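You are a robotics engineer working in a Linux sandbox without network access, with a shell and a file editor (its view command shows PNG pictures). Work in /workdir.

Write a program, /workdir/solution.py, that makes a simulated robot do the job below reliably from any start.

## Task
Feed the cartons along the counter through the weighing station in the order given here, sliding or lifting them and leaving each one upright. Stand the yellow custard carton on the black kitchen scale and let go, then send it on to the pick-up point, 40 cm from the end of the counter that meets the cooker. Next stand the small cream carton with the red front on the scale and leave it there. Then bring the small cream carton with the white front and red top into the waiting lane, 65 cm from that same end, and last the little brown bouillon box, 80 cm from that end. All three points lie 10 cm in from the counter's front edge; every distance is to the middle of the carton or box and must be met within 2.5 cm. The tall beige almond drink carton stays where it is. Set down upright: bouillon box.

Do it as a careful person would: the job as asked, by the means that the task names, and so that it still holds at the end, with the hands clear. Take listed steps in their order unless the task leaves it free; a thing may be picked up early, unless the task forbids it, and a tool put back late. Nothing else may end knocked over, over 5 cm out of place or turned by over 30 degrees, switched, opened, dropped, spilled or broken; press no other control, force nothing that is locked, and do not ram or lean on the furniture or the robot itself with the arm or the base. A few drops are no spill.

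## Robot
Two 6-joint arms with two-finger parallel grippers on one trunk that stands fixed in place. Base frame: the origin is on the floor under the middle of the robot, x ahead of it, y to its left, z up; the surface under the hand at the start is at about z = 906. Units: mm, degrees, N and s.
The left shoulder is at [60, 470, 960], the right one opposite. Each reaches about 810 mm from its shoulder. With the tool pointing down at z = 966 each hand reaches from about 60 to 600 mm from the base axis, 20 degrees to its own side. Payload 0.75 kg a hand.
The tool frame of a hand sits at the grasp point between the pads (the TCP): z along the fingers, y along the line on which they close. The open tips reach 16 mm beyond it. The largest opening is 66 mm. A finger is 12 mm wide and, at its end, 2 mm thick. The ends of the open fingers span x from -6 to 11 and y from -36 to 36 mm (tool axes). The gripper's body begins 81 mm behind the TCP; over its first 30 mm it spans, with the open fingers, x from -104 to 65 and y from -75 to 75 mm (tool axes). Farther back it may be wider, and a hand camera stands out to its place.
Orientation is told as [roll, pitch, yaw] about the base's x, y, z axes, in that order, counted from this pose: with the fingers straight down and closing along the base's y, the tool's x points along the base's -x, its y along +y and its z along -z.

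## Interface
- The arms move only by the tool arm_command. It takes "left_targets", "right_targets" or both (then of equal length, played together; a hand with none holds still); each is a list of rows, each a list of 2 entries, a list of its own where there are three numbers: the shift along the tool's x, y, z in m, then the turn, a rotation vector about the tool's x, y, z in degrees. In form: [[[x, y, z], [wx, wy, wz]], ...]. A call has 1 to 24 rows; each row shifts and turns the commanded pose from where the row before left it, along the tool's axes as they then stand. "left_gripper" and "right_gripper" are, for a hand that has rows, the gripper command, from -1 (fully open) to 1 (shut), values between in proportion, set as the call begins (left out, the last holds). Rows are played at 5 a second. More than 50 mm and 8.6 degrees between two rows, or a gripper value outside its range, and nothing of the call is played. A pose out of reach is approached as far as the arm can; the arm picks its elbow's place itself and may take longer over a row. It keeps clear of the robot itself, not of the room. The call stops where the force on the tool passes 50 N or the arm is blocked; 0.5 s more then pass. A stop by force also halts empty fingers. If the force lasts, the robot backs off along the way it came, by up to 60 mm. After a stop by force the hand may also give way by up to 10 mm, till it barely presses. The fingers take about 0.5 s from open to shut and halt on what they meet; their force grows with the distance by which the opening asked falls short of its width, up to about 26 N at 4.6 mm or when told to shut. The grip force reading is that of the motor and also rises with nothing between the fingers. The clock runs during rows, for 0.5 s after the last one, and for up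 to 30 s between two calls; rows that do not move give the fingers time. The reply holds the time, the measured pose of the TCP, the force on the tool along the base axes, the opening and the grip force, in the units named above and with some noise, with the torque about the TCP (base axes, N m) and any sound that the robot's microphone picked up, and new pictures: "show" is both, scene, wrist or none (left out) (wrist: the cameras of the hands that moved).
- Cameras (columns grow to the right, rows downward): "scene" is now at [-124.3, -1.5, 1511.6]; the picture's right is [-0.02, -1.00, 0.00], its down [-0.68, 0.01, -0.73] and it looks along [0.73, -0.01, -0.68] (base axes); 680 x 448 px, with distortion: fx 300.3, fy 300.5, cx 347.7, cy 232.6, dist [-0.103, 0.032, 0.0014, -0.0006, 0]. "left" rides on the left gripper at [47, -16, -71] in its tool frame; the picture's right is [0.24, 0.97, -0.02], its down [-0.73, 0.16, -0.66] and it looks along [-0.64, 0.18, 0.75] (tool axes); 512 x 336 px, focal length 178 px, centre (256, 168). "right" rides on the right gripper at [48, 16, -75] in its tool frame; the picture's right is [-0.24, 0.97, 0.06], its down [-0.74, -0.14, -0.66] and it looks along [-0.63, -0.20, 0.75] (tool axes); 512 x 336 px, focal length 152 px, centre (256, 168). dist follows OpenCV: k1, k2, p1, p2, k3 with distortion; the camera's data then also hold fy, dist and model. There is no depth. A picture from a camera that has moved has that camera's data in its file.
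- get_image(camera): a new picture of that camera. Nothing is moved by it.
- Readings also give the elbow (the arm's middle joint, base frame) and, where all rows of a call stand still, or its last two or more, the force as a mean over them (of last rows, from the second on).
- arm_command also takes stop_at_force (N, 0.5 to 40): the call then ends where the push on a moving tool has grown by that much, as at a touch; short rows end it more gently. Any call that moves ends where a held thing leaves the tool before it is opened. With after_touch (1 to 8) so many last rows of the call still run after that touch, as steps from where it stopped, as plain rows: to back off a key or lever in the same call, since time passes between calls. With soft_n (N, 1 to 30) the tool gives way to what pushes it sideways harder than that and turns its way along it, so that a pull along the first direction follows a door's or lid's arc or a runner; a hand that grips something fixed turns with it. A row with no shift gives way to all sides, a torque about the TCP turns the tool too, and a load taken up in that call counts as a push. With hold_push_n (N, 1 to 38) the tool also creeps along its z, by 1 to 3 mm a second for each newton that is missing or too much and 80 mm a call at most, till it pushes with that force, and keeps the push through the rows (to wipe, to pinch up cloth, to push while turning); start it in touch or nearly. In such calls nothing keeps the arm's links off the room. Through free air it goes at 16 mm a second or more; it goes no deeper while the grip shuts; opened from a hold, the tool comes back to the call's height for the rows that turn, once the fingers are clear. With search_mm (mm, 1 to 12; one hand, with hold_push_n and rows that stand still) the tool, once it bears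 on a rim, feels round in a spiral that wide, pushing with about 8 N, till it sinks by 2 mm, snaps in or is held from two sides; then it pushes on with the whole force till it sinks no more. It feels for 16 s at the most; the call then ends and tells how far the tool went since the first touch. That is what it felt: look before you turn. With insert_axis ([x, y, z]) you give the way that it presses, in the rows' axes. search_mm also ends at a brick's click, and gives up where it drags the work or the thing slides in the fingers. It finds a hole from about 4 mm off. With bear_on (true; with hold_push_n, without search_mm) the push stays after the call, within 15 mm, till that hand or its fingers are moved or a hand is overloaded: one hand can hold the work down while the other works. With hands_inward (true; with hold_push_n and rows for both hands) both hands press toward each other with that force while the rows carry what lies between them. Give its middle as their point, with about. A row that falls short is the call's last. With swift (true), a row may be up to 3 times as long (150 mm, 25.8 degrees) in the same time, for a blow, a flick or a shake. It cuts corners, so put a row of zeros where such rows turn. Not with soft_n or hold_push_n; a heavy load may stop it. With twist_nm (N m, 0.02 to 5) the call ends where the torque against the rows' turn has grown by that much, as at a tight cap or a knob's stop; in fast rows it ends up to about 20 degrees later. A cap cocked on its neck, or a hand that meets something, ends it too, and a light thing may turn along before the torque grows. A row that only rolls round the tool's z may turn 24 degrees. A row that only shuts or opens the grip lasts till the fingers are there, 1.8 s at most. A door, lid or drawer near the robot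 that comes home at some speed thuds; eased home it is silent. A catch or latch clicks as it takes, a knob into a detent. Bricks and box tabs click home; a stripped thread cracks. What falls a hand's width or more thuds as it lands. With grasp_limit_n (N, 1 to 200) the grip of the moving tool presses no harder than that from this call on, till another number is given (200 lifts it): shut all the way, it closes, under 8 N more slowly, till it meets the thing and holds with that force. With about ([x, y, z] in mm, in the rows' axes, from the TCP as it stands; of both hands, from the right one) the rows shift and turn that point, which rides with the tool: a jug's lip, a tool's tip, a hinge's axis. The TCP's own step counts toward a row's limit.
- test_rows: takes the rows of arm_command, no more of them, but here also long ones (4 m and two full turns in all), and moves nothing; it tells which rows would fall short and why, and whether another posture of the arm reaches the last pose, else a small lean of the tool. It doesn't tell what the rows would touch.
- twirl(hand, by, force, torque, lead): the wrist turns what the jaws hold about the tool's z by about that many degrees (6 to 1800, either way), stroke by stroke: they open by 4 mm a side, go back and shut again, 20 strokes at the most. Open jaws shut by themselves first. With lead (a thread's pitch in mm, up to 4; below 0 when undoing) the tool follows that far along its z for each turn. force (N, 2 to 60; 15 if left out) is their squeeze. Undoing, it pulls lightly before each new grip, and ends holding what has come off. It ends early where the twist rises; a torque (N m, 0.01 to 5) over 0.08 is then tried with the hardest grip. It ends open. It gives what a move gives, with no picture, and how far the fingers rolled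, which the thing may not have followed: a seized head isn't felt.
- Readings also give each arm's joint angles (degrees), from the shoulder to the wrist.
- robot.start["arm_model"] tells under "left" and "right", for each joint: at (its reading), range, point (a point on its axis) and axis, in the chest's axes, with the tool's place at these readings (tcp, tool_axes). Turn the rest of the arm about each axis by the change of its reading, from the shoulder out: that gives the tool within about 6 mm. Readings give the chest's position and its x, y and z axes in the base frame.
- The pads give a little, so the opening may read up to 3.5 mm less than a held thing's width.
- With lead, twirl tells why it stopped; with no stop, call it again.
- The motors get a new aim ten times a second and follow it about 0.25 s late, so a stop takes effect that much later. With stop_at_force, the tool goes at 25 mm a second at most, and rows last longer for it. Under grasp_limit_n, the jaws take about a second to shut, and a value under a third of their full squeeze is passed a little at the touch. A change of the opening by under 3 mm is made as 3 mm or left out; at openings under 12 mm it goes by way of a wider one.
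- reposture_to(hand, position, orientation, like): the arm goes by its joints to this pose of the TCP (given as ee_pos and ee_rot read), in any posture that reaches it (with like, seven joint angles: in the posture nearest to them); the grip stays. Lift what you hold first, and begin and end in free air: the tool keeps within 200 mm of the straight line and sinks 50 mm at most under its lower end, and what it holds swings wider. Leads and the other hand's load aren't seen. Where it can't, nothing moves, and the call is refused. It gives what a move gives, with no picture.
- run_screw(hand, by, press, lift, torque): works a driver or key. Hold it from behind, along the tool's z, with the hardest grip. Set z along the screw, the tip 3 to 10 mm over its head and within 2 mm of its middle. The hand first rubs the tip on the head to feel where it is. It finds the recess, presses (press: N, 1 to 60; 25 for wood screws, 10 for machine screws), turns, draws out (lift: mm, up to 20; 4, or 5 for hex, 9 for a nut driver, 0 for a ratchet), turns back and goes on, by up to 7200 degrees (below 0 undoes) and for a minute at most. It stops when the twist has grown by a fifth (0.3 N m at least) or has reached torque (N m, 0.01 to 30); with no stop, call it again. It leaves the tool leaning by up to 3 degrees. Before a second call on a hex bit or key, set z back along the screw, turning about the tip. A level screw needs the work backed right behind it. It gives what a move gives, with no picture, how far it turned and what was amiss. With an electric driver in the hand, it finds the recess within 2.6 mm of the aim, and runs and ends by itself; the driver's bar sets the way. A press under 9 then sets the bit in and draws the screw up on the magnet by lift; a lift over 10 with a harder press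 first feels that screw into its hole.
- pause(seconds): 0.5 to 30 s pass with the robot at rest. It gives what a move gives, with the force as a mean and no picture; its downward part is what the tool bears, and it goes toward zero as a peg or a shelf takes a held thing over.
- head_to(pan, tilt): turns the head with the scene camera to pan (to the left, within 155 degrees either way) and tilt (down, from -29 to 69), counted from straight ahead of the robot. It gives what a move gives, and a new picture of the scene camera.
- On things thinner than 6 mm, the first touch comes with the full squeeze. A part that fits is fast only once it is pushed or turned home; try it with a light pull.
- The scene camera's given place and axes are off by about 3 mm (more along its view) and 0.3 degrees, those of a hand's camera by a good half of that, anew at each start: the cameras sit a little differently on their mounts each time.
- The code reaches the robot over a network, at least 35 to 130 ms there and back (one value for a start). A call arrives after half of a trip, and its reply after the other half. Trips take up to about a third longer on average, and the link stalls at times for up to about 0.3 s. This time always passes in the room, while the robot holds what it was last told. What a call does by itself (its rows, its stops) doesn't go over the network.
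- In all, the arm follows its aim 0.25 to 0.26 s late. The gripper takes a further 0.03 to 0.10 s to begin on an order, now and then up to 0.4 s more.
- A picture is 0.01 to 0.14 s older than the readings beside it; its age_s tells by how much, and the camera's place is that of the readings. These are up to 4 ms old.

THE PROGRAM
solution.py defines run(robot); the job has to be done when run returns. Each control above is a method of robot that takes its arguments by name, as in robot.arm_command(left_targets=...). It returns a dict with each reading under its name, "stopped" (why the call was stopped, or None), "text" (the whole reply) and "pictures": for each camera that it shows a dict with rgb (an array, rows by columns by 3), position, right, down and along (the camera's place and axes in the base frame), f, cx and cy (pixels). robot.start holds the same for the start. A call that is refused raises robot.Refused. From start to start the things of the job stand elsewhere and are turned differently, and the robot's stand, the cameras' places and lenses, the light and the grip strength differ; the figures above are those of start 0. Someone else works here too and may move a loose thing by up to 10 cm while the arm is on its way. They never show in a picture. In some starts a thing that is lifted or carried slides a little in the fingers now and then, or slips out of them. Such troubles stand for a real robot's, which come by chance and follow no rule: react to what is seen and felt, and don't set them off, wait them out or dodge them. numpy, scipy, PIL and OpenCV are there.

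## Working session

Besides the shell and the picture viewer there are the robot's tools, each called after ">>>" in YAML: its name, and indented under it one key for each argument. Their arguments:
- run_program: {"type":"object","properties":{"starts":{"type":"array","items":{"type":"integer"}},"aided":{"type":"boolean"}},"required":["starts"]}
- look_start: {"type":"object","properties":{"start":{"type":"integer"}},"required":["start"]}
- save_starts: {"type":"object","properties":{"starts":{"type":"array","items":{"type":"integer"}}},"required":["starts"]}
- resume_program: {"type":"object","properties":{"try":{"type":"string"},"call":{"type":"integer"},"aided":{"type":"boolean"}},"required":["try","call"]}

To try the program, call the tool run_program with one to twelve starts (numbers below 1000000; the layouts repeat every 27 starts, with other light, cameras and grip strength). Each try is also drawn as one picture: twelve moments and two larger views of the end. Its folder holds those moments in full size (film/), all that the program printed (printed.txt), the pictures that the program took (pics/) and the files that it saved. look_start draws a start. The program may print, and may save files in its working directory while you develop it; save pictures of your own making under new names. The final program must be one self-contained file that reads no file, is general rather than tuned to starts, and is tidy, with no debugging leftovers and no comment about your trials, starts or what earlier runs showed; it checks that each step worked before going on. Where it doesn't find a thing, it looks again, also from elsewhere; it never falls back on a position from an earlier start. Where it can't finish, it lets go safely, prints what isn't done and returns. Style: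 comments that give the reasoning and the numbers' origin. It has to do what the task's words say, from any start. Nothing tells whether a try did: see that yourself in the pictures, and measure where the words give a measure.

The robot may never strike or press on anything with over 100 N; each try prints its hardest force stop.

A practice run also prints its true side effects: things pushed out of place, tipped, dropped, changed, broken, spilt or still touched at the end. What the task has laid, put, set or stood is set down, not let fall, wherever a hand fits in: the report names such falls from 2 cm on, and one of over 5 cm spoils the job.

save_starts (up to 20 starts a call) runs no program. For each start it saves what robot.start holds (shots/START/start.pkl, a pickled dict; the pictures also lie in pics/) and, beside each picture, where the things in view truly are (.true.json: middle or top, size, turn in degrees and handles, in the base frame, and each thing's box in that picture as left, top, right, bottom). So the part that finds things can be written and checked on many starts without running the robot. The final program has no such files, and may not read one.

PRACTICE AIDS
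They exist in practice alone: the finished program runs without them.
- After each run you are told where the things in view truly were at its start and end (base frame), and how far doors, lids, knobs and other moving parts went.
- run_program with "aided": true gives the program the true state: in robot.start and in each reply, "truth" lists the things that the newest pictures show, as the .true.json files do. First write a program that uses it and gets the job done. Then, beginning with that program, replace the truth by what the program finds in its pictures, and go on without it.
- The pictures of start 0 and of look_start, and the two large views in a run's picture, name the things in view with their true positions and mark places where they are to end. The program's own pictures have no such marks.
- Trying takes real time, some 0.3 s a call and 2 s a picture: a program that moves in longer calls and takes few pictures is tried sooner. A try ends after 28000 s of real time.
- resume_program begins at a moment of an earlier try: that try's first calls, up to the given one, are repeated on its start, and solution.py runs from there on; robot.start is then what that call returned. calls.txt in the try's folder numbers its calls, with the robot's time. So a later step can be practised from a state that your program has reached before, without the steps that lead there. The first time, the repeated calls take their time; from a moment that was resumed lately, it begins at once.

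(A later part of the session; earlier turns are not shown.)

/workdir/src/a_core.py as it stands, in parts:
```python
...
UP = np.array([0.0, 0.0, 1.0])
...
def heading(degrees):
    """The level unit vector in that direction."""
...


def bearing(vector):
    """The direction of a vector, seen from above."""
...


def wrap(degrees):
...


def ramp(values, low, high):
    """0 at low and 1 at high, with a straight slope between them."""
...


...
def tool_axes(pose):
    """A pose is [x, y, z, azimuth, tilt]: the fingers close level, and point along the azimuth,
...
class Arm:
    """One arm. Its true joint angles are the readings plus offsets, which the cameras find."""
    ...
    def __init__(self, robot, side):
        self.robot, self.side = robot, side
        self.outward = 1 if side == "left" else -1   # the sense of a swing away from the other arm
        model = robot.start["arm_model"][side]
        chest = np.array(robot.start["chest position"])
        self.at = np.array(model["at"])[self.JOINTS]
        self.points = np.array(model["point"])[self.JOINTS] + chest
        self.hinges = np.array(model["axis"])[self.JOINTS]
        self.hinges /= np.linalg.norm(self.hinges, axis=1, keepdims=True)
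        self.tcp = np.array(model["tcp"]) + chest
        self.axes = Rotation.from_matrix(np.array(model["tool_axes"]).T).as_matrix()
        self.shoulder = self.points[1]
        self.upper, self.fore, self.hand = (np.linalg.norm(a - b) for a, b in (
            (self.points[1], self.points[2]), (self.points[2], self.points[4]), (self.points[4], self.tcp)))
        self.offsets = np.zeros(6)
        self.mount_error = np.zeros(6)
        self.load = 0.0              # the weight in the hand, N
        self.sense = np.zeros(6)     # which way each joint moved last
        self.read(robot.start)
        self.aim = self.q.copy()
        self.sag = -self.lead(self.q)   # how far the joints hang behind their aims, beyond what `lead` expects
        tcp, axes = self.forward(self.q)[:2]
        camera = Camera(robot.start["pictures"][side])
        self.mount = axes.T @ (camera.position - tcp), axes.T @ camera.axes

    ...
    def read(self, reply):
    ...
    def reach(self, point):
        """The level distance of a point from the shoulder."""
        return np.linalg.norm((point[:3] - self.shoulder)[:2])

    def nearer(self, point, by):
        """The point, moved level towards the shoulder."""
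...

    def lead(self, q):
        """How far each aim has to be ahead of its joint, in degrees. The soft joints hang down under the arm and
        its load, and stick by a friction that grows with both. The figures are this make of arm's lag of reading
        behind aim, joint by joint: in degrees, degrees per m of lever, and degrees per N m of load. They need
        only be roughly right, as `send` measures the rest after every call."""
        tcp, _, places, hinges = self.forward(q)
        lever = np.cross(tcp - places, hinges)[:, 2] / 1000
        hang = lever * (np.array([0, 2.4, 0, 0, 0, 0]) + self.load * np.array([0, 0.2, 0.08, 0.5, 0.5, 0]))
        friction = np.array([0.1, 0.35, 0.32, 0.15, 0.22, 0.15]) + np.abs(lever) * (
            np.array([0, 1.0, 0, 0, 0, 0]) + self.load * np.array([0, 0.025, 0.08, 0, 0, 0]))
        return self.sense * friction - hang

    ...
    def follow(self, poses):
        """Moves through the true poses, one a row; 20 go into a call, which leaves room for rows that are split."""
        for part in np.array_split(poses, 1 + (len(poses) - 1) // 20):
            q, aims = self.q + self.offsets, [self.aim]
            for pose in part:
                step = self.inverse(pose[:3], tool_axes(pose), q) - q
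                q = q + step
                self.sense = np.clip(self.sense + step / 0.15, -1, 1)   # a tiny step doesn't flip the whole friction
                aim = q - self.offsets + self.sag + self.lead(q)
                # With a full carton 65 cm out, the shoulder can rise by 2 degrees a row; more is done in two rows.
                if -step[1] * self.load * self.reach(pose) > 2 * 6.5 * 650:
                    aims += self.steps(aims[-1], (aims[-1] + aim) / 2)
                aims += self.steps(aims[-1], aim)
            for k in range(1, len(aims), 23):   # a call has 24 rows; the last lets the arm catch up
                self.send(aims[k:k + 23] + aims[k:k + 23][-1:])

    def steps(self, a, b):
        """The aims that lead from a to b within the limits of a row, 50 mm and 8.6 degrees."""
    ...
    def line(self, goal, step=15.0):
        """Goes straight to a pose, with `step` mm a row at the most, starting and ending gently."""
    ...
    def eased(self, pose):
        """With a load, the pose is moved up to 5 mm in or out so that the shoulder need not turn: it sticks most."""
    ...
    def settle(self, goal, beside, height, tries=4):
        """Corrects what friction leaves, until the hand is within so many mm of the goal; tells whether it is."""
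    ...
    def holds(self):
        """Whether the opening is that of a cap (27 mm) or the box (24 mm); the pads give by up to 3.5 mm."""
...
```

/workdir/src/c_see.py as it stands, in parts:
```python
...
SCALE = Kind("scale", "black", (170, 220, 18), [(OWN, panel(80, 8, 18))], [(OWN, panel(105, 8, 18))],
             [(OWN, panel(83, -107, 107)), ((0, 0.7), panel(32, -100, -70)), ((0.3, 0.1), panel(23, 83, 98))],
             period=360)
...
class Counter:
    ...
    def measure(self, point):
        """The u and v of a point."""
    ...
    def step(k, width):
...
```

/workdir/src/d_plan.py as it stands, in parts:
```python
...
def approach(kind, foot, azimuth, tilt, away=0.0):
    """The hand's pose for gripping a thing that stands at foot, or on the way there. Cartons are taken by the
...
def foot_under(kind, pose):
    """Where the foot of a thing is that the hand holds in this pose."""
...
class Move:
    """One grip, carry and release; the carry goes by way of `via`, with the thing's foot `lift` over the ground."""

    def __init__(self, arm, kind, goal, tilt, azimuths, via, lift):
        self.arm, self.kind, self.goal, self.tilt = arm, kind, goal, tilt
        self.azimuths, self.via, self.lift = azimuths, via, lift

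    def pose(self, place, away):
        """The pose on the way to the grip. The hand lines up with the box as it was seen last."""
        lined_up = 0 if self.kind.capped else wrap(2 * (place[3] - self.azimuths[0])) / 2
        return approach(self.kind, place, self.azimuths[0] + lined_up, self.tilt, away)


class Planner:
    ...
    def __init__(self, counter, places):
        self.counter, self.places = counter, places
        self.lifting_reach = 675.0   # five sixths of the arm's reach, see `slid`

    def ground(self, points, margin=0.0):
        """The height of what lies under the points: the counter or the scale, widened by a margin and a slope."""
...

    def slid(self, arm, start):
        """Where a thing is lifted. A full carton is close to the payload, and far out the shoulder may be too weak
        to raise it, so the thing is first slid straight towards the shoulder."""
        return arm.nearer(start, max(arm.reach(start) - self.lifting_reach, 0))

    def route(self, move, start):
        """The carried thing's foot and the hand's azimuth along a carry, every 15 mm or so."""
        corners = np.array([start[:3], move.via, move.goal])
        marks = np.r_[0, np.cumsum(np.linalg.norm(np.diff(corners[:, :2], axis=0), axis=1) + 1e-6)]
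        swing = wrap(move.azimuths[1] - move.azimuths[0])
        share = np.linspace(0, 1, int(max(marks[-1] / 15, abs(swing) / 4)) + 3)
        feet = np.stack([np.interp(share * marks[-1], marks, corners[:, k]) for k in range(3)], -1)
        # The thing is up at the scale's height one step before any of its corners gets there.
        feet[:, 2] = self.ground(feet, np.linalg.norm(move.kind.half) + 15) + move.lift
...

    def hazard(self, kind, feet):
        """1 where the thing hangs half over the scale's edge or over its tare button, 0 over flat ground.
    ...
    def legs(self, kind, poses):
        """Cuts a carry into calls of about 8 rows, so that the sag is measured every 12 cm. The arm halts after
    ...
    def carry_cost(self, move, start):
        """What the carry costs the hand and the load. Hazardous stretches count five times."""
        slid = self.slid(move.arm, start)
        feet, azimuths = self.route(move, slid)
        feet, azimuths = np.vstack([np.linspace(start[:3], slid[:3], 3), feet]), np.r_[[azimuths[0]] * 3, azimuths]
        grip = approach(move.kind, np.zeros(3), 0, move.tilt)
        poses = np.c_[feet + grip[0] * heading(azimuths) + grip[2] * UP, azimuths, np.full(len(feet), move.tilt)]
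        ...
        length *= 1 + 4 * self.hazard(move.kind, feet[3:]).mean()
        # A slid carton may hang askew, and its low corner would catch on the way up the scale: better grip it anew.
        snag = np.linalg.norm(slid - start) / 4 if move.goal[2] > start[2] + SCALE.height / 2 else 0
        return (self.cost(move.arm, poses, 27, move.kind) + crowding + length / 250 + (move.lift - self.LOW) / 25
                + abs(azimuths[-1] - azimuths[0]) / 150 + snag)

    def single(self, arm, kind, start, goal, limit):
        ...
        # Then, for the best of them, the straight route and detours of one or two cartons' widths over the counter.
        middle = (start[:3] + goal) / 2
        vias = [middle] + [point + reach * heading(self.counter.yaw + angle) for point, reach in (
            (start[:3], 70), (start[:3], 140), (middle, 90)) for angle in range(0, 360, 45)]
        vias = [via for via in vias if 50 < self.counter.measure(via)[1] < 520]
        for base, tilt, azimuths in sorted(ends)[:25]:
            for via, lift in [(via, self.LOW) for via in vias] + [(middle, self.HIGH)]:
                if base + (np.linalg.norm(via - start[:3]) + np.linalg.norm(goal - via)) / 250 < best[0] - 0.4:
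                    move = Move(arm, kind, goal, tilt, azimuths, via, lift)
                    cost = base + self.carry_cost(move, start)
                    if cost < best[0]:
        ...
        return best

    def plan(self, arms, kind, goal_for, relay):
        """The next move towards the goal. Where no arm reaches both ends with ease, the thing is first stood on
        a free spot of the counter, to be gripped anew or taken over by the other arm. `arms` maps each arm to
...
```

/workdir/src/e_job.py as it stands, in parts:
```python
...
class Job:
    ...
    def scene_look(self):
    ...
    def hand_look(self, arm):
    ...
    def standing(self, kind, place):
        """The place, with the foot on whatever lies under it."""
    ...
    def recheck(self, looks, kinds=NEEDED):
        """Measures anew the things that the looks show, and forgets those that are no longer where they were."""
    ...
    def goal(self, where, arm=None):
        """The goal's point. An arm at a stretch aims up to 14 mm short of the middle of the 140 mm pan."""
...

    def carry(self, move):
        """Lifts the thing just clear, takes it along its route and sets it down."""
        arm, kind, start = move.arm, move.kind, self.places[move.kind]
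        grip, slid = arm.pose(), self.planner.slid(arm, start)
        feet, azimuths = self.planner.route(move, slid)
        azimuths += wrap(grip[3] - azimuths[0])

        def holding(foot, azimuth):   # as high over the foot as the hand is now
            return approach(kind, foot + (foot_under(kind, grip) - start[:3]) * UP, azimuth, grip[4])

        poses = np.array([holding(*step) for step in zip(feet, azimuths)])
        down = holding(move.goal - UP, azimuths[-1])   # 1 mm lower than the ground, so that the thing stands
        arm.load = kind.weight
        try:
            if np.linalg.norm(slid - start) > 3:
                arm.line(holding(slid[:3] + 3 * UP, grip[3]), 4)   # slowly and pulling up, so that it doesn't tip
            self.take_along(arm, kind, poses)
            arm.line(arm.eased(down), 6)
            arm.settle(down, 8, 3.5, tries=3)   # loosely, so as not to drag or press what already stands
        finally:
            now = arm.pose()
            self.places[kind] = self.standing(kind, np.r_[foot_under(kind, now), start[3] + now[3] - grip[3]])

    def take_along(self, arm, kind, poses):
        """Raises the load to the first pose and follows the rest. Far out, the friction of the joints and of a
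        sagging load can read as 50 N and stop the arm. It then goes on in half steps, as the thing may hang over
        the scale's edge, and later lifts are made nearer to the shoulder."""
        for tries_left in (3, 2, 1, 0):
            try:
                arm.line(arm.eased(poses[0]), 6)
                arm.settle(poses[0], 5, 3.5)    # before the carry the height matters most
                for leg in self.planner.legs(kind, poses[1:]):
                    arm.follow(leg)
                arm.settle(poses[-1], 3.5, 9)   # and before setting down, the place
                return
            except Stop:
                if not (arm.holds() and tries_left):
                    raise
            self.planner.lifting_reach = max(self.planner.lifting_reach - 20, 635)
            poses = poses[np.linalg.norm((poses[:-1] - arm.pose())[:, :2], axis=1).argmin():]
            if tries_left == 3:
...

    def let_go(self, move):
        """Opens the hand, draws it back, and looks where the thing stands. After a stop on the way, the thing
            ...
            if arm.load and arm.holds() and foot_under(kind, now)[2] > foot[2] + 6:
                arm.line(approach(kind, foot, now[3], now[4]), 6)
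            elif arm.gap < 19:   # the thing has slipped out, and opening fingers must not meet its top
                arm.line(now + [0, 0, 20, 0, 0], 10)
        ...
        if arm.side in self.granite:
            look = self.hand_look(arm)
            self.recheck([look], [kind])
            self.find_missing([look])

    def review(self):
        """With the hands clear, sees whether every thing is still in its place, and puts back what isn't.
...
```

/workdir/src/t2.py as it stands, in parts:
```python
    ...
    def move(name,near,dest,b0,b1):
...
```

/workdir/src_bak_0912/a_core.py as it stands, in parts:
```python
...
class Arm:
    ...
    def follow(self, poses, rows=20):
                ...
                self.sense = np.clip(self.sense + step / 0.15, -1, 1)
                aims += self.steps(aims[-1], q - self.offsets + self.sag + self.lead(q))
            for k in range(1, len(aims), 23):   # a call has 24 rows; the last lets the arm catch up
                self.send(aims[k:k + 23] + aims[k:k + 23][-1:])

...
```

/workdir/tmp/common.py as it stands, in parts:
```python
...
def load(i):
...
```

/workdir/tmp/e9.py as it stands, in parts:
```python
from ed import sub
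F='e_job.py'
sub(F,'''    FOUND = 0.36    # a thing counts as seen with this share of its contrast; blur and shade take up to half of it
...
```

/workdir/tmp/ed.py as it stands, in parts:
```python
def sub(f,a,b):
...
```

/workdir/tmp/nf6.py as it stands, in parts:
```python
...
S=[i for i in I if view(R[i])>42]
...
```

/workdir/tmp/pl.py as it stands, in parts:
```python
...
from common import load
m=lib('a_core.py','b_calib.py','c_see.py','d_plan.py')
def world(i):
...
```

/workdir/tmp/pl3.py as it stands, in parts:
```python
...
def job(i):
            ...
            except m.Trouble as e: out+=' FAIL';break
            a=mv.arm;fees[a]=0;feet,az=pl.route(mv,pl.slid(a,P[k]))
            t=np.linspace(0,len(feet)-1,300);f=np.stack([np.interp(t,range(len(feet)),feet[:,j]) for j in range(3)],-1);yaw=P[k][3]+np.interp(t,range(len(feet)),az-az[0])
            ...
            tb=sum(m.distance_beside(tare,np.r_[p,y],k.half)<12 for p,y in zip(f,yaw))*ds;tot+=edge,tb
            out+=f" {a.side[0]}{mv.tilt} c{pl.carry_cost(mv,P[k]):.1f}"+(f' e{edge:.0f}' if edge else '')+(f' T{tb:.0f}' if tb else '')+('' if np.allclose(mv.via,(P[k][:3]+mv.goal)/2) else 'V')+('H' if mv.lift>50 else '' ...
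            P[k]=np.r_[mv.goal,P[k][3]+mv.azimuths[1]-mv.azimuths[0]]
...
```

>>> resume_program:
  try: "035_start344"
  call: 60

```text
start 344: the program ran to its end; ended at 157 s after 14 calls; force stops 2, the hardest at 50 N; side effects: passata carton/cap is still touched; picture: runs/037_start344/film.png
truly, at the start (base frame, mm): custard carton middle [579.0, -165.0, 977.0], turned -93.0 degrees; kitchen scale pan top [634.0, -6.0, 928.0], turned -102.0 degrees; counter worktop top [627.0, -8.0, 910.0], turned -83.0 degrees; light cream carton middle [596.0, -314.0, 977.0], turned -172.0 degrees; light cream carton middle [562.0, -452.0, 977.0], turned 172.0 degrees; bouillon box middle [438.0, -503.0, 946.0], turned -83.0 degrees; saucepan lid middle [389.0, 680.0, 1046.0], turned 7.0 degrees; saucepan middle [471.0, 689.0, 979.0], turned 7.0 degrees; lid middle [562.0, -452.0, 1041.0], turned 172.0 degrees; lid middle [596.0, -314.0, 1041.0], turned -172.0 degrees; wooden spatula middle [702.0, 433.0, 1068.0], turned 143.0 degrees; slotted spoon middle [688.0, 381.0, 1081.0], turned -157.0 degrees; lid middle [579.0, -165.0, 1041.0], turned -93.0 degrees; cooker oven dial middle [235.0, 581.0, 833.0], turned to 0.0 degrees (shut 0.0, open 260.0); whisk middle [735.0, 435.0, 1064.0], turned 124.0 degrees; wooden spoon middle [743.0, 352.0, 1069.0], turned -83.0 degrees
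truly, at the end (base frame, mm): custard carton middle [506.0, 62.0, 1006.0], turned -41.0 degrees; counter worktop top [627.0, -8.0, 910.0], turned -83.0 degrees; light cream carton middle [596.0, -314.0, 977.0], turned -172.0 degrees; light cream carton middle [562.0, -452.0, 977.0], turned 172.0 degrees; lid middle [506.0, 60.0, 1070.0], turned -41.0 degrees; kitchen scale tare button middle [521.0, -37.0, 929.0], slid to -0.0 (shut 0.0, open 2.0); kitchen scale middle [616.0, -2.0, 919.0], turned -102.0 degrees; saucepan lid middle [389.0, 680.0, 1046.0], turned 7.0 degrees; saucepan middle [471.0, 689.0, 979.0], turned 7.0 degrees; cooker oven dial middle [235.0, 581.0, 833.0], turned to 0.0 degrees (shut 0.0, open 260.0); cooker front right knob middle [222.0, 697.0, 833.0], turned to 0.0 degrees (shut 0.0, open 160.0); top counter drawer middle [531.0, 278.0, 788.0], slid to 0.0 (shut 0.0, open 475.0); slotted spoon middle [688.0, 381.0, 1081.0], turned -157.0 degrees; wooden spoon middle [743.0, 352.0, 1069.0], turned -83.0 degrees; lid middle [596.0, -314.0, 1041.0], turned -172.0 degrees; cooker back right knob middle [209.0, 812.0, 833.0], turned to 0.0 degrees (shut 0.0, open 160.0)
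truly, parts that move: cooker oven dial turns from 0 (shut) to 260 (open) degrees: 0 at the start, 0 to 0 on the way, 0 at the end; kitchen scale tare button slides from 0 (shut) to 2 (open) mm: -0 at the start, -0 to -0 on the way, -0 at the end; cooker front right knob turns from 0 (shut) to 160 (open) degrees: 0 at the start, 0 to 0 on the way, 0 at the end; cooker back right knob turns from 0 (shut) to 160 (open) degrees: 0 at the start, 0 to 0 on the way, 0 at the end; top counter drawer slides from 0 (shut) to 475 (open) mm: 0 at the start, 0 to 0 on the way, 0 at the end
139.0 4 r690 z1077 q1 36.3 dq 0.0 lag -2.7 [ -0.1   1.5 -13.8]
140.4 4 r689 z1079 q1 36.3 dq -0.0 lag -3.3 [  1.2   1.7 -16.1]
141.7 4 r690 z1080 q1 36.3 dq 0.0 lag -3.9 [29.6 23.4 -6.4]
143.1 4 r690 z1080 q1 36.3 dq -0.0 lag -4.5 [31.4 25.  -9.6]
144.4 4 r690 z1080 q1 36.3 dq -0.0 lag -5.1 [ 28.8  23.9 -11.9]
145.8 4 r690 z1080 q1 36.3 dq -0.0 lag -5.7 [ 24.3  21.3 -16.1]
147.1 4 r690 z1080 q1 36.3 dq 0.0 lag -6.3 [ 27.6  24.  -16.7]
stop 36.27814878617746 stopped in row 4 (right hand): the force on the tool passed its limit at 50 N (the readings are from after the stop); the commanded pose is now the measured one
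149.7 4 r689 z1077 q1 36.2 dq -0.0 lag -0.6 [ 1.8  1.  -2.4]
151.1 4 r689 z1077 q1 36.2 dq -0.0 lag -1.2 [-5.5 -3.1 -6.8]
152.4 4 r689 z1077 q1 36.3 dq 0.1 lag -1.8 [13.4 10.8 -2.9]
153.8 4 r689 z1076 q1 36.3 dq -0.0 lag -2.4 [21.3 17.2 -5.1]
155.1 4 r689 z1076 q1 36.3 dq -0.0 lag -3.0 [20.2 19.  -7.6]
156.5 4 r689 z1075 q1 36.3 dq 0.0 lag -3.6 [33.9 27.1 -4.9]
```

```bash
cd /workdir && rm -rf tmp/src_b7ee && cp -r src tmp/src_b7ee && python3 - <<'E'
import sys;sys.path.insert(0,'tmp')
from ed import sub
# ---- arm
sub('a_core.py','''        self.load = 0.0              # the weight in the hand, N
''','''        self.load = 0.0              # the weight in the hand, N
        self.strength = 17200.0      # the moment that the shoulder can surely raise, N mm; see `spare`
''')
sub('a_core.py','''        return np.linalg.norm((point[:3] - self.shoulder)[:2])
''','''        return np.linalg.norm(point[..., :2] - self.shoulder[:2], axis=-1)
''')
sub('a_core.py','''    def lead(self, q):
''','''    def spare(self, poses, load):
        """How many mm farther out the shoulder could still rise with this load, as it must to draw it in; beyond
        that it only holds. The arm's own weight counts as 18 N, and the wrist's reach as much as that of the TCP.
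        A full carton is close to the payload, and can stall the shoulder from about 70 cm on."""
        wrist = poses[..., :3] - self.hand * tool_axes(poses)[..., 2]
        return self.strength / (18 + load) - (self.reach(wrist) + self.hand + self.reach(poses)) / 2

    def paced(self, poses):
        """The same path, with more rows where the load is drawn in. Only the shoulder's spare strength speeds it
        up, by about a fourteenth of the spare mm a row; asked for more, it falls behind and the load sinks."""
        spare = self.spare(poses, self.load)
        rows = np.maximum(np.diff(spare) / np.maximum(spare[:-1] / 14, 1.5), 1).round().astype(int)
        return np.vstack([poses[:1]] + [np.linspace(a, b, n + 1)[1:] for a, b, n in zip(poses, poses[1:], rows)])

    def lead(self, q):
''')
sub('a_core.py','''                aim = q - self.offsets + self.sag + self.lead(q)
                # With a full carton 65 cm out, the shoulder can rise by 2 degrees a row; more is done in two rows.
                if -step[1] * self.load * self.reach(pose) > 2 * 6.5 * 650:
                    aims += self.steps(aims[-1], (aims[-1] + aim) / 2)
                aims += self.steps(aims[-1], aim)
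''','''                aims += self.steps(aims[-1], q - self.offsets + self.sag + self.lead(q))
''')
# ---- planner
sub('d_plan.py','''    """One grip, carry and release; the carry goes by way of `via`, with the thing's foot `lift` over the ground."""

    def __init__(self, arm, kind, goal, tilt, azimuths, via, lift):
        self.arm, self.kind, self.goal, self.tilt = arm, kind, goal, tilt
        self.azimuths, self.via, self.lift = azimuths, via, lift
''','''    """One grip, carry and release. The thing is slid towards the shoulder by `slide`, and then carried by way of
    `via`, with its foot `lift` over the ground."""

    def __init__(self, arm, kind, goal, tilt, azimuths, slide, via, lift):
        self.arm, self.kind, self.goal, self.tilt = arm, kind, goal, tilt
        self.azimuths, self.slide, self.via, self.lift = azimuths, slide, via, lift
''')
sub('d_plan.py','''        self.lifting_reach = 675.0   # five sixths of the arm's reach, see `slid`
''','')
sub('d_plan.py','''    def slid(self, arm, start):
        """Where a thing is lifted. A full carton is close to the payload, and far out the shoulder may be too weak
        to raise it, so the thing is first slid straight towards the shoulder."""
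        return arm.nearer(start, max(arm.reach(start) - self.lifting_reach, 0))
''','''    def slide(self, arm, kind, start, azimuth, tilt):
        """How far a thing is slid before the lift: until the shoulder has 25 mm to spare, or flat ground ends."""
        slide, needed = 0, 25 - arm.spare(approach(kind, start, azimuth, tilt), kind.weight)
        while slide + 2.5 < needed and self.hazard(kind, arm.nearer(start, slide + 5)[None, :3])[0] < 0.5:
            slide += 5
        return slide
''')
sub('d_plan.py','''        corners = np.array([start[:3], move.via, move.goal])
''','''        corners = np.array([move.arm.nearer(start[:3], move.slide), move.via, move.goal])
''')
sub('d_plan.py','''        slid = self.slid(move.arm, start)
        feet, azimuths = self.route(move, slid)
        feet, azimuths = np.vstack([np.linspace(start[:3], slid[:3], 3), feet]), np.r_[[azimuths[0]] * 3, azimuths]
''','''        feet, azimuths = self.route(move, start)
        slid = np.linspace(start[:3], move.arm.nearer(start[:3], move.slide), 3)
        feet, azimuths = np.vstack([slid, feet]), np.r_[[azimuths[0]] * 3, azimuths]
''')
sub('d_plan.py','''        # A slid carton may hang askew, and its low corner would catch on the way up the scale: better grip it anew.
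        snag = np.linalg.norm(slid - start) / 4 if move.goal[2] > start[2] + SCALE.height / 2 else 0
        return (self.cost(move.arm, poses, 27, move.kind) + crowding + length / 250 + (move.lift - self.LOW) / 25
                + abs(azimuths[-1] - azimuths[0]) / 150 + snag)
''','''        # A slid carton may hang askew, and its low corner would catch on the way up the scale.
        sliding = move.slide / (4 if move.goal[2] > start[2] + SCALE.height / 2 else 50)
        # Drawing the load in costs up to 1 for every 3 mm, the nearer the shoulder is to stalling.
        spare = move.arm.spare(poses[3:], move.kind.weight)
        hauling = np.maximum(np.diff(spare), 0) @ ramp((spare[1:] + spare[:-1]) / 2, 50, 0) ** 2 / 3
        return (self.cost(move.arm, poses, 27, move.kind) + crowding + length / 250 + (move.lift - self.LOW) / 25
                + abs(azimuths[-1] - azimuths[0]) / 150 + sliding + hauling)
''')
sub('d_plan.py','''        middle = (start[:3] + goal) / 2
        vias = [middle] + [point + reach * heading(self.counter.yaw + angle) for point, reach in (
            (start[:3], 70), (start[:3], 140), (middle, 90)) for angle in range(0, 360, 45)]
''','''        vias = [goal] + [point + reach * heading(self.counter.yaw + angle) for point, reach in (
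            (start[:3], 70), (start[:3], 140), ((start[:3] + goal) / 2, 90)) for angle in range(0, 360, 45)]
''')
sub('d_plan.py','''            for via, lift in [(via, self.LOW) for via in vias] + [(middle, self.HIGH)]:
''','''            slide = self.slide(arm, kind, start, azimuths[0], tilt) if base < best[0] else 0
            for via, lift in [(via, self.LOW) for via in vias] + [(goal, self.HIGH)]:
''')
sub('d_plan.py','''Move(arm, kind, goal, tilt, azimuths, via, lift)
                    cost''','''Move(arm, kind, goal, tilt, azimuths, slide, via, lift)
                    cost''')
sub('d_plan.py','''    def plan(self, arms, kind, goal_for, relay):
''','''    def refuge(self, arm, kind, place):
        """The cheapest way to flat ground for a load that the arm can't draw in: a swing about the shoulder, which
        takes no strength. It widens a little, so that its straight pieces lead nowhere inward."""
        def swung(angle):
            point = arm.shoulder + (arm.reach(place) + abs(angle)) * heading(bearing(place[:3] - arm.shoulder) + angle)
            return np.r_[point[:2], self.ground(point)]

        def cost(move):
            # A thing stands safely clear of the scale's edge and button, and 5 cm in from the counter's edge.
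            ring = move.goal + 12 * heading(np.arange(0, 360, 45))
            safe = self.hazard(kind, ring).max() < 0.1 and self.counter.measure(move.goal).min() > 50
            return not safe, self.carry_cost(move, place)

        azimuth, tilt = arm.pose()[3:]
        return min((Move(arm, kind, swung(angle), tilt, (azimuth, azimuth + angle), 0, swung(angle / 2), self.LOW)
                    for angle in sorted(range(-20, 21), key=abs)), key=cost)

    def plan(self, arms, kind, goal_for, relay):
''')
# ---- job
s=open('src/e_job.py').read()
a=s.index('    def carry(self, move):');b=s.index('    def let_go(self, move):')
s=s[:a]+'''    def carry(self, move):
        """Lifts the thing just clear, takes it along its route and sets it down. If the arm gets stuck on the way,
        the thing may hang over the scale's edge: it is then stood on flat ground nearby, for a new move."""
        arm, kind, start, grip = move.arm, move.kind, self.places[move.kind], move.arm.pose()

        def holding(foot, azimuth):   # as high over the foot as the hand was at the grip
            return approach(kind, foot + (foot_under(kind, grip) - start[:3]) * UP, azimuth, grip[4])

        def under_hand():
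            now = arm.pose()
            return self.standing(kind, np.r_[foot_under(kind, now), start[3] + now[3] - grip[3]])

        def play(move, place, azimuth):
            feet, azimuths = self.planner.route(move, place)
            azimuths += wrap(azimuth - azimuths[0])
            self.take_along(arm, kind, arm.paced(np.array([holding(*step) for step in zip(feet, azimuths)])))
            down = holding(move.goal - UP, azimuths[-1])   # 1 mm lower than the ground, so that the thing stands
            arm.line(arm.eased(down), 6)
            arm.settle(down, 8, 3.5, tries=3)   # loosely, so as not to drag or press what already stands

        arm.load = kind.weight
        try:
            if move.slide:   # slowly and pulling up, so that the thing doesn't tip
                arm.line(holding(arm.nearer(start[:3], move.slide) + 3 * UP, grip[3]), 2.5)
            play(move, start, grip[3])
        except Stop:
            if not arm.holds():
                raise
            print(f"The {arm.side} arm got stuck with the {kind.name} and sets it down on the way.")
            arm.strength *= 0.97   # later lifts are made 2 cm nearer to the shoulder
            play(self.planner.refuge(arm, kind, under_hand()), under_hand(), arm.pose()[3])
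        finally:
            self.places[kind] = under_hand()

    def take_along(self, arm, kind, poses, again=True):
        """Raises the load to the first pose and follows the rest. Far out, the joints' friction alone can read as
        50 N and stop the arm, so after one stop it goes on from where it has got to."""
        try:
            arm.line(arm.eased(poses[0]), 6)
            arm.settle(poses[0], 5, 3.5)    # before the carry the height matters most
            for leg in self.planner.legs(kind, poses[1:]):
                arm.follow(leg)
            arm.settle(poses[-1], 3.5, 9)   # and before setting down, the place
        except Stop:
            if not (again and arm.holds()):
                raise
            reached = np.linalg.norm((poses[:-1] - arm.pose())[:, :2], axis=1).argmin()
            self.take_along(arm, kind, poses[reached:], again=False)

'''+s[b:]
open('src/e_job.py','w').write(s)
sub('e_job.py','''                arm.line(approach(kind, foot, now[3], now[4]), 6)
''','''                arm.line(arm.eased(approach(kind, foot, now[3], now[4])), 6)
                arm.settle(approach(kind, foot, now[3], now[4]), 8, 3.5, tries=3)
''')
sub('e_job.py','''            look = self.hand_look(arm)
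            self.recheck([look], [kind])
''','''            look = self.hand_look(arm)
            if foot[2] > self.counter.corner[2]:   # on the scale, which may have been moved meanwhile
                self.recheck([self.scene_look(), look], [SCALE])
            self.recheck([look], [kind])
''')
E
./build.sh a_core.py b_calib.py c_see.py d_plan.py e_job.py y_tilt.py z_dev.py; awk 'length>120' src/[a-e]_*.py
cd tmp; python3 - <<'E'
s=open('pl3.py').read()
s=s.replace("pl.route(mv,pl.slid(a,P[k]))","pl.route(mv,P[k]);ps=np.array([m.approach(k,f,z,mv.tilt) for f,z in zip(feet,az)]);sp=a.spare(ps,k.weight);a.load=k.weight;rows=len(a.paced(ps))-len(ps);up=sp[:-1][np.diff(sp)>0.5]")
s=s.replace("(P[k][:3]+mv.goal)/2","mv.goal").replace("{a.reach(mv.goal):.0f}]","{a.reach(mv.goal):.0f} sl{mv.slide} sp{up.min(initial=999):.0f} +{rows}]")
open('pl3.py','w').write(s)
E
python3 pl3.py v; cat > sp.py <<'E'
from pl import *
import pickle
for f,t0,t1 in(('035_start344',125,146),('035_start346',146,166),('024_start56',0,999)):
    L=pickle.load(open(f'../runs/{f}/log.pkl','rb'));S=L[0][2]
    for p in S['pictures'].values(): p['rgb']=np.zeros((336,512,3),np.uint8)
    class R: start=S
    A={s:m.Arm(R,s) for s in('left','right')};o=[]
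    for e in L:
        if e[0]=='arm_command':
            t=e[2]['time']
            if e[2]['stopped'] and t0<t<t1:o.append('STOP')
        if e[0]=='note' and e[1]=='send' and t0<t<t1 and e[2]['load']>6:
            d=e[2];a=A[d['side']];a.q=d['q'];a.offsets=d['off'];o.append(f"{t}:{a.spare(a.pose(),6.5):.0f}({(d['q']-d['q0'])[1]:.1f},{(d['aims'][-1]-d['q'])[1]:.1f})")
    print(f,a.hand,*o)
E
python3 sp.py
```

```text
 0: r65 c2.3 e37V [r528>597>694 sl0 sp999 +0] | r65 c3.4 e42V [r694>667>676 sl25 sp27 +0] | r65 c2.9 e31V | r42 c1.4 | r0 c1.5 | 5s
 1: r65 c2.2 e37V [r536>603>693 sl0 sp999 +0] | r70 c3.4 e42V [r693>639>586 sl25 sp27 +7] | r65 c2.7 e31V | r50 c1.3 | r0 c1.0 | 5s
 2: r70 c5.5V [r722>638>661 sl50 sp23 +12] l70 c6.0 e39V [r619>615>730 sl0 sp63 +0] | l70 c7.8 e35 [r730>505>505 sl55 sp23 +17] | r60 c1.3 l70 c7.4 e37 T67V | r42 c1.3 | r50 c1.7 | 47s
 3: r60 c1.6 e37 [r579>657>657 sl0 sp999 +0] | r60 c1.9 e37V [r657>619>473 sl0 sp36 +8] | r60 c1.9 e32 | r42 c1.1 | r20 c1.0 | 3s
 4: r42 c0.8 [r595>575>575 sl0 sp73 +0] l50 c1.9 e46V [r576>506>632 sl0 sp102 +0] | l50 c1.5 e37 [r632>445>445 sl0 sp50 +8] | r42 c0.6 l60 c1.6 e43V | r42 c1.2 | r0 c1.2 | 21s
 5: r65 c1.7 e36 [r552>681>681 sl0 sp999 +0] | r65 c3.0 e38 [r681>643>643 sl10 sp24 +2] | r65 c2.3 e31V | r42 c1.5 | r0 c1.7 | 4s
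 6: r60 c2.1 e42V [r485>554>670 sl0 sp999 +0] | r60 c2.4 e39 [r670>597>597 sl5 sp27 +5] | r60 c2.6 e36 | r42 c1.3 | r0 c1.2 | 5s
 7: r42 c1.5 e37V [r451>505>549 sl0 sp999 +0] | r42 c1.7 e39V [r549>397>409 sl0 sp119 +0] | r35 c2.0 e34V | r35 c1.4 | r0 c0.9 | 3s
 8: r42 c1.2 e36 [r464>571>571 sl0 sp999 +0] | r42 c1.7 e37V [r571>554>395 sl0 sp98 +1] | r42 c1.8 e31 | r35 c1.0 | r0 c0.8 | 2s
 9: r50 c1.4 e37 [r463>601>601 sl0 sp999 +0] | r50 c1.8 e39 [r601>543>543 sl0 sp81 +0] | r50 c1.7 e31 | r42 c1.7 | r0 c1.4 | 3s
10: r70 c3.3 e35 [r600>713>713 sl0 sp999 +0] | r70 c6.6 e41 [r713>664>664 sl45 sp27 +0] | r70 c3.9 e31V | r42 c1.6 | r0 c1.5 | 9s
11: r65 c1.6 e35 [r526>670>670 sl0 sp999 +0] | r60 c2.2 e36 [r670>603>603 sl5 sp27 +5] | r65 c2.1 e31V | r42 c1.2 | r0 c1.3 | 4s
12: r55 c1.6 e36 [r486>656>656 sl0 sp999 +0] | r60 c1.8 e36V [r656>657>642 sl0 sp35 +0] | r55 c2.1 e32 | r42 c1.5 | r10 c1.6 | 3s
13: r50 c0.9V [r615>563>582 sl0 sp67 +3] l65 c1.7 e36V [r572>567>674 sl0 sp107 +0] | l65 c2.4 e35V [r674>656>500 sl10 sp27 +15] | r42 c0.9 l65 c3.1 e31 T87V | r42 c1.1 | r0 c0.8 | 23s
14: r50 c1.5 e36 [r500>612>612 sl0 sp999 +0] | r50 c1.6 e37V [r612>601>439 sl0 sp66 +4] | r50 c1.9 e32V | r35 c1.0 | r0 c0.8 | 3s
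15: r65 c2.2 e37 [r545>688>688 sl0 sp999 +0] | r70 c2.8 e39 [r688>625>625 sl20 sp27 +3] | r65 c2.6 e32 | r42 c1.1 | r0 c1.0 | 5s
16: r60 c1.5 e36 [r547>671>671 sl0 sp999 +0] | r60 c2.3 e39 [r671>641>641 sl5 sp26 +2] | r60 c2.3 e31V | r42 c1.1 | r10 c0.9 | 4s
17: r50 c1.0 [r610>597>597 sl0 sp70 +0] l70 c1.7 e36V [r595>587>682 sl0 sp87 +0] | l65 c2.8 e36V [r682>666>521 sl10 sp23 +16] | r42 c1.0 l65 c3.9 e36 T77V | r42 c1.1 | r0 c1.1 | 11s
18: r70 c4.0 e36 [r542>717>717 sl0 sp999 +0] | l60 c2.8 e36V [r668>492>503 sl0 sp24 +20] | r70 c4.4 e31V | r50 c1.2 | r0 c0.9 | 12s
19: r42 c1.7 e40V [r461>515>579 sl0 sp999 +0] | r42 c1.7 e37V [r579>424>438 sl0 sp92 +2] | r42 c1.9 e36V | r42 c1.3 | r0 c1.1 | 3s
20: r70 c4.6 e36 [r602>724>724 sl0 sp999 +0] | r70 c8.7 e41 T58V [r724>666>673 sl55 sp26 +0] | r70 c5.2 e31 | r42 c1.6 | r0 c1.6 | 22s
21: r42 c1.3 e36 [r433>569>569 sl0 sp999 +0] | r42 c1.4 e35 [r569>451>451 sl0 sp102 +0] | r42 c1.8 e32 | r42 c1.1 | r0 c0.9 | 2s
22: r70 c4.0 e36 [r604>717>717 sl0 sp999 +0] | r70 c6.4 e39V [r717>674>595 sl45 sp25 +7] | r70 c4.5 e31 | r42 c1.2 | r20 c1.3 | 10s
23: r60 c1.8 e37V [r530>598>671 sl0 sp999 +0] | r60 c2.5 e41V [r671>638>637 sl5 sp26 +9] | r60 c2.2 e33V | r42 c1.5 | r10 c1.5 | 3s
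24: r65 c1.9 e37 [r577>686>686 sl0 sp999 +0] | r65 c3.1 e37V [r686>649>604 sl15 sp25 +2] | r70 c2.1 e31V | r42 c1.6 | r0 c1.5 | 4s
25: r42 c1.5 e37 [r409>583>583 sl0 sp999 +0] | r42 c1.7 e35 [r583>457>457 sl0 sp85 +1] | r42 c2.0 e31 | r42 c1.5 | r0 c1.0 | 2s
26: r70 c3.3 e36 [r630>712>712 sl0 sp999 +0] | r70 c5.8 e49V [r712>656>512 sl40 sp26 +11] | r70 c4.2 e31 | r42 c1.5 | r10 c1.2 | 8s
[107.85  10.67] 4 0 143
035_start344 199.80933411630193 129.8:23(-11.9,-3.0) 131.4:21(-0.1,-2.9) 133.4:-19(10.5,-1.4) 134.8:-8(-1.9,-4.4) STOP 137.7:-5(-0.0,-2.2) STOP 140.6:-3(-0.0,-4.1) STOP 143.4:-4(-0.1,-3.3) STOP
035_start346 199.80985961658644 150.2:23(-9.6,-2.6) 151.9:21(-0.1,-2.5) 153.9:10(3.1,-3.4) 155.3:20(-2.0,-5.3) STOP 158.0:29(-2.5,-2.7) 159.2:33(0.0,-0.2) 160.2:32(0.3,-0.2) 161.2:30(0.3,-0.2) 164.6:76(-7.4,-2.8)
024_start56 199.71987883032557 120.8:22(-12.5,-3.0) 122.4:18(-0.0,-2.9) 124.5:42(-4.9,-3.1) 126.5:64(-3.2,-3.1) 128.3:69(-0.0,-1.5) 129.4:69(-0.0,-0.5) 194.3:5(-0.0,-0.8) 195.3:4(0.1,-0.8) 197.4:63(-13.4,-5.1) STOP 201.0:68(-2.8,-2.7) 202.3:75(-0.1,-0.0) 204.1:80(-1.3,-2.1) 206.7:42(6.2,-0.3) 209.0:1(8.7,-0.5) 211.2:-39(10.9,-0.7) 213.0:-39(-0.2,-0.9) 263.5:1(-12.5,-2.9) 267.5:39(-8.1,-3.2) 269.1:36(-0.1,-3.1) 271.4:95(-10.6,-2.7) 273.9:180(-13.0,-2.4) 275.5:185(-0.0,-0.1)
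```

```bash
cd /workdir && python3 - <<'E'
import sys;sys.path.insert(0,'tmp')
from ed import sub
sub('e_job.py','''                arm.line(holding(arm.nearer(start[:3], move.slide) + 3 * UP, grip[3]), 2.5)
''','''                sag = arm.sag
                arm.line(holding(arm.nearer(start[:3], move.slide) + 3 * UP, grip[3]), 2.5)
                arm.sag = sag   # what is measured while the ground bears a part of the load doesn't hold in the air
''')
E
./build.sh a_core.py b_calib.py c_see.py d_plan.py e_job.py y_tilt.py z_dev.py; awk 'length>120' src/[a-e]_*.py
```

```text
(no output)
```

>>> run_program:
  starts: [344,346,56]
  aided: true

```text
start 344: the program ran to its end; ended at 290 s after 153 calls; force stops 0; side effects: none; picture: runs/038_start344/film.png
truly, at the start (base frame, mm): custard carton middle [579.0, -165.0, 977.0], turned -93.0 degrees; kitchen scale pan top [634.0, -6.0, 928.0], turned -102.0 degrees; counter worktop top [627.0, -8.0, 910.0], turned -83.0 degrees; light cream carton middle [596.0, -314.0, 977.0], turned -172.0 degrees; light cream carton middle [562.0, -452.0, 977.0], turned 172.0 degrees; bouillon box middle [438.0, -503.0, 946.0], turned -83.0 degrees; saucepan lid middle [389.0, 680.0, 1046.0], turned 7.0 degrees; saucepan middle [471.0, 689.0, 979.0], turned 7.0 degrees; lid middle [562.0, -452.0, 1041.0], turned 172.0 degrees; lid middle [596.0, -314.0, 1041.0], turned -172.0 degrees; wooden spatula middle [702.0, 433.0, 1068.0], turned 143.0 degrees; slotted spoon middle [688.0, 381.0, 1081.0], turned -157.0 degrees; lid middle [579.0, -165.0, 1041.0], turned -93.0 degrees; cooker oven dial middle [235.0, 581.0, 833.0], turned to 0.0 degrees (shut 0.0, open 260.0); whisk middle [735.0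, 435.0, 1064.0], turned 124.0 degrees; wooden spoon middle [743.0, 352.0, 1069.0], turned -83.0 degrees
truly, at the end (base frame, mm): custard carton middle [409.0, 111.0, 977.0], turned -27.0 degrees; kitchen scale pan top [634.0, -6.0, 928.0], turned -102.0 degrees; counter worktop top [627.0, -8.0, 910.0], turned -83.0 degrees; light cream carton middle [624.0, -14.0, 995.0], turned -134.0 degrees; light cream carton middle [434.0, -138.0, 977.0], turned -147.0 degrees; bouillon box middle [448.0, -284.0, 946.0], turned -58.0 degrees; saucepan lid middle [389.0, 680.0, 1046.0], turned 7.0 degrees; mug middle [179.0, -752.0, 958.0], turned 57.0 degrees; saucepan middle [471.0, 689.0, 979.0], turned 7.0 degrees; sponge middle [-21.0, -884.0, 927.0]; cooker oven dial middle [235.0, 581.0, 833.0], turned to 0.0 degrees (shut 0.0, open 260.0); cooker front right knob middle [222.0, 697.0, 833.0], turned to 0.0 degrees (shut 0.0, open 160.0); kettle switch middle [120.0, -985.0, 948.0], turned to 0.0 degrees (shut 0.0, open 14.0); cooker back right knob middle [209.0, 812.0, 833.0], turned to 0.0 degrees (shut 0.0, open 160.0); kettle lid middle [183.0, -1076.0, 1125.0], turned to -0.0 degrees (shut 0.0, open 82.0)
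truly, parts that move: cooker oven dial turns from 0 (shut) to 260 (open) degrees: 0 at the start, 0 to 0 on the way, 0 at the end; cooker front right knob turns from 0 (shut) to 160 (open) degrees: 0 at the start, 0 to 0 on the way, 0 at the end; cooker back right knob turns from 0 (shut) to 160 (open) degrees: 0 at the start, 0 to 0 on the way, 0 at the end; kitchen scale tare button slides from 0 (shut) to 2 (open) mm: -0 at the start, -0 to -0 on the way, -0 at the end; blender speed dial turns from 0 (shut) to 120 (open) degrees: 0 at the start, 0 to 0 on the way, 0 at the end; top counter drawer slides from 0 (shut) to 475 (open) mm: 0 at the start, 0 to 0 on the way, 0 at the end; microwave door turns from 0 (shut) to 100 (open) degrees: 0 at the start, 0 to 0 on the way, 0 at the end; kettle switch turns from 0 (shut) to 14 (open) degrees: 0 at the start, 0 to 0 on the way, 0 at the end
The right arm stopped while moving the white-fronted cream carton: stopped in row 5 (right hand): the held thing left the tool; the commanded pose is now the measured one

start 346: the program ran to its end; ended at 275 s after 146 calls; force stops 0; side effects: none; picture: runs/038_start346/film.png
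truly, at the start (base frame, mm): custard carton middle [637.0, -291.0, 983.0], turned -93.0 degrees; kitchen scale pan top [702.0, -120.0, 934.0], turned -96.0 degrees; counter worktop top [679.0, -147.0, 916.0], turned -84.0 degrees; light cream carton middle [629.0, -424.0, 983.0], turned 113.0 degrees; light cream carton middle [604.0, -508.0, 983.0], turned 120.0 degrees; bouillon box middle [538.0, -588.0, 952.0], turned -84.0 degrees; saucepan lid middle [448.0, 543.0, 1052.0], turned 6.0 degrees; saucepan middle [531.0, 552.0, 985.0], turned 6.0 degrees; cooker oven dial middle [294.0, 447.0, 839.0], turned to 0.0 degrees (shut 0.0, open 260.0); cooker front right knob middle [282.0, 563.0, 839.0], turned to 0.0 degrees (shut 0.0, open 160.0); lid middle [637.0, -291.0, 1047.0], turned -93.0 degrees; lid middle [629.0, -424.0, 1047.0], turned 113.0 degrees; cooker back right knob middle [270.0, 678.0, 839.0], turned to 0.0 degrees (shut 0.0, open 160.0); lid middle [604.0, -508.0, 1047.0], turned 120.0 degrees; kitchen scale tare button middle [593.0, -164.0, 935.0], slid to -0.0 (shut 0.0, open 2.0)
truly, at the end (base frame, mm): custard carton middle [456.0, -29.0, 983.0], turned -55.0 degrees; kitchen scale pan top [702.0, -120.0, 934.0], turned -96.0 degrees; counter worktop top [679.0, -147.0, 916.0], turned -84.0 degrees; light cream carton middle [697.0, -122.0, 1001.0], turned 160.0 degrees; light cream carton middle [480.0, -276.0, 983.0], turned 150.0 degrees; bouillon box middle [493.0, -423.0, 952.0], turned -59.0 degrees; saucepan lid middle [448.0, 543.0, 1052.0], turned 6.0 degrees; saucepan middle [531.0, 552.0, 985.0], turned 6.0 degrees; mug middle [204.0, -900.0, 964.0], turned 47.0 degrees; cooker front right knob middle [282.0, 563.0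, 839.0], turned to 0.0 degrees (shut 0.0, open 160.0); cooker back right knob middle [270.0, 678.0, 839.0], turned to 0.0 degrees (shut 0.0, open 160.0); sponge middle [20.0, -949.0, 933.0]; cooker oven dial middle [294.0, 447.0, 839.0], turned to 0.0 degrees (shut 0.0, open 260.0); cooker back left knob middle [258.0, 794.0, 839.0], turned to 0.0 degrees (shut 0.0, open 160.0)
truly, parts that move: cooker oven dial turns from 0 (shut) to 260 (open) degrees: 0 at the start, 0 to 0 on the way, 0 at the end; cooker front right knob turns from 0 (shut) to 160 (open) degrees: 0 at the start, 0 to 0 on the way, 0 at the end; cooker back right knob turns from 0 (shut) to 160 (open) degrees: 0 at the start, 0 to 0 on the way, 0 at the end; kitchen scale tare button slides from 0 (shut) to 2 (open) mm: -0 at the start, -0 to -0 on the way, -0 at the end; cooker back left knob turns from 0 (shut) to 160 (open) degrees: 0 at the start, 0 to 0 on the way, 0 at the end; top counter drawer slides from 0 (shut) to 475 (open) mm: 0 at the start, 0 to 0 on the way, 0 at the end; cooker hood low fan button slides from 0 (shut) to 2 (open) mm: -0 at the start, -0 to -0 on the way, -0 at the end; blender speed dial turns from 0 (shut) to 120 (open) degrees: 0 at the start, 0 to 0 on the way, 0 at the end

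start 56: the program ran to its end; ended at 530 s after 247 calls; force stops 0; side effects: none; picture: runs/038_start56/film.png
truly, at the start (base frame, mm): custard carton middle [675.0, -92.0, 980.0], turned -92.0 degrees; kitchen scale pan top [693.0, 78.0, 932.0], turned -82.0 degrees; counter worktop top [632.0, -15.0, 914.0], turned -84.0 degrees; light cream carton middle [675.0, -216.0, 980.0], turned -69.0 degrees; light cream carton middle [646.0, -339.0, 980.0], turned -125.0 degrees; bouillon box middle [547.0, -410.0, 950.0], turned -84.0 degrees; lid middle [646.0, -339.0, 1045.0], turned -125.0 degrees; lid middle [675.0, -216.0, 1045.0], turned -69.0 degrees; lid middle [675.0, -92.0, 1045.0], turned -92.0 degrees; kitchen scale middle [675.0, 76.0, 923.0], turned -82.0 degrees
truly, at the end (base frame, mm): custard carton middle [404.0, 106.0, 980.0], turned -145.0 degrees; kitchen scale pan top [693.0, 78.0, 932.0], turned -82.0 degrees; counter worktop top [632.0, -15.0, 914.0], turned -84.0 degrees; light cream carton middle [684.0, 85.0, 998.0], turned -57.0 degrees; light cream carton middle [433.0, -147.0, 980.0], turned -97.0 degrees; bouillon box middle [445.0, -296.0, 950.0], turned -110.0 degrees; saucepan lid middle [404.0, 676.0, 1049.0], turned 6.0 degrees; sponge middle [-29.0, -815.0, 930.0]; saucepan middle [487.0, 684.0, 983.0], turned 6.0 degrees; mug middle [144.0, -875.0, 961.0], turned 41.0 degrees; cooker oven dial middle [249.0, 580.0, 837.0], turned to 0.0 degrees (shut 0.0, open 260.0); cooker front right knob middle [238.0, 696.0, 837.0], turned to 0.0 degrees (shut 0.0, open 160.0); kettle switch middle [111.0, -985.0, 952.0], turned to 0.0 degrees (shut 0.0, open 14.0); kettle lid middle [172.0, -1076.0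, 1128.0], turned to -0.0 degrees (shut 0.0, open 82.0)
truly, parts that move: cooker oven dial turns from 0 (shut) to 260 (open) degrees: 0 at the start, 0 to 0 on the way, 0 at the end; cooker front right knob turns from 0 (shut) to 160 (open) degrees: 0 at the start, 0 to 0 on the way, 0 at the end; blender speed dial turns from 0 (shut) to 120 (open) degrees: 0 at the start, 0 to 0 on the way, 0 at the end; kitchen scale tare button slides from 0 (shut) to 2 (open) mm: -0 at the start, -0 to -0 on the way, -0 at the end; top counter drawer slides from 0 (shut) to 475 (open) mm: 0 at the start, 0 to 0 on the way, 0 at the end; cooker back right knob turns from 0 (shut) to 160 (open) degrees: 0 at the start, 0 to 0 on the way, 0 at the end; kettle lid turns from 0 (shut) to 82 (open) degrees: -0 at the start, -0 to -0 on the way, -0 at the end; microwave door turns from 0 (shut) to 100 (open) degrees: 0 at the start, 0 to 0 on the way, 0 at the end
```

```bash
cd /workdir && cat > tmp/tl.sh <<'E'
for d in $(ls -d /workdir/runs/* | tail -$1); do echo == $d; awk '$3=="cus" || $6>4 {if($1-t>12)printf "\n%s %s %s:",$1,$2,$3; t=$1; printf " %s/%s/%s°",$4,$8,$6}' $d/tilt.txt; echo; done
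E
bash tmp/tl.sh 3
```

```text
== /workdir/runs/038_start344

90.5 r cus: r601/919/1° r601/929/1° r623/948/1° r718/941/1° r718/928/0°
142.1 r cus: r689/928/2° r667/928/2° r669/937/3° r657/943/2° r671/921/2° r669/910/2°
== /workdir/runs/038_start346

92.1 r cus: r605/926/0° r605/930/0° r632/952/1° r717/948/0° r717/934/1°
155.6 r cus: r692/934/2° r671/934/2° r672/945/2° r644/944/2° r594/930/2° r588/918/1°
== /workdir/runs/038_start56

115.9 r cus: r694/914/0° r667/914/0° r670/927/0° r651/922/0° r645/955/1° r663/935/1° r661/914/0°
198.4 l cus: r625/924/1° r625/932/1° r615/942/1° r734/953/0° r734/932/1°
243.9 l cus: r696/932/1° r665/931/2° r666/940/2° r666/943/2° r732/952/3° r732/931/2°
310.3 l cus: r699/932/1° r670/931/4° r671/939/3° r672/945/3° r655/939/3° r629/945/3° r624/945/3° r504/928/2° r504/917/3° r502/913/3°
```

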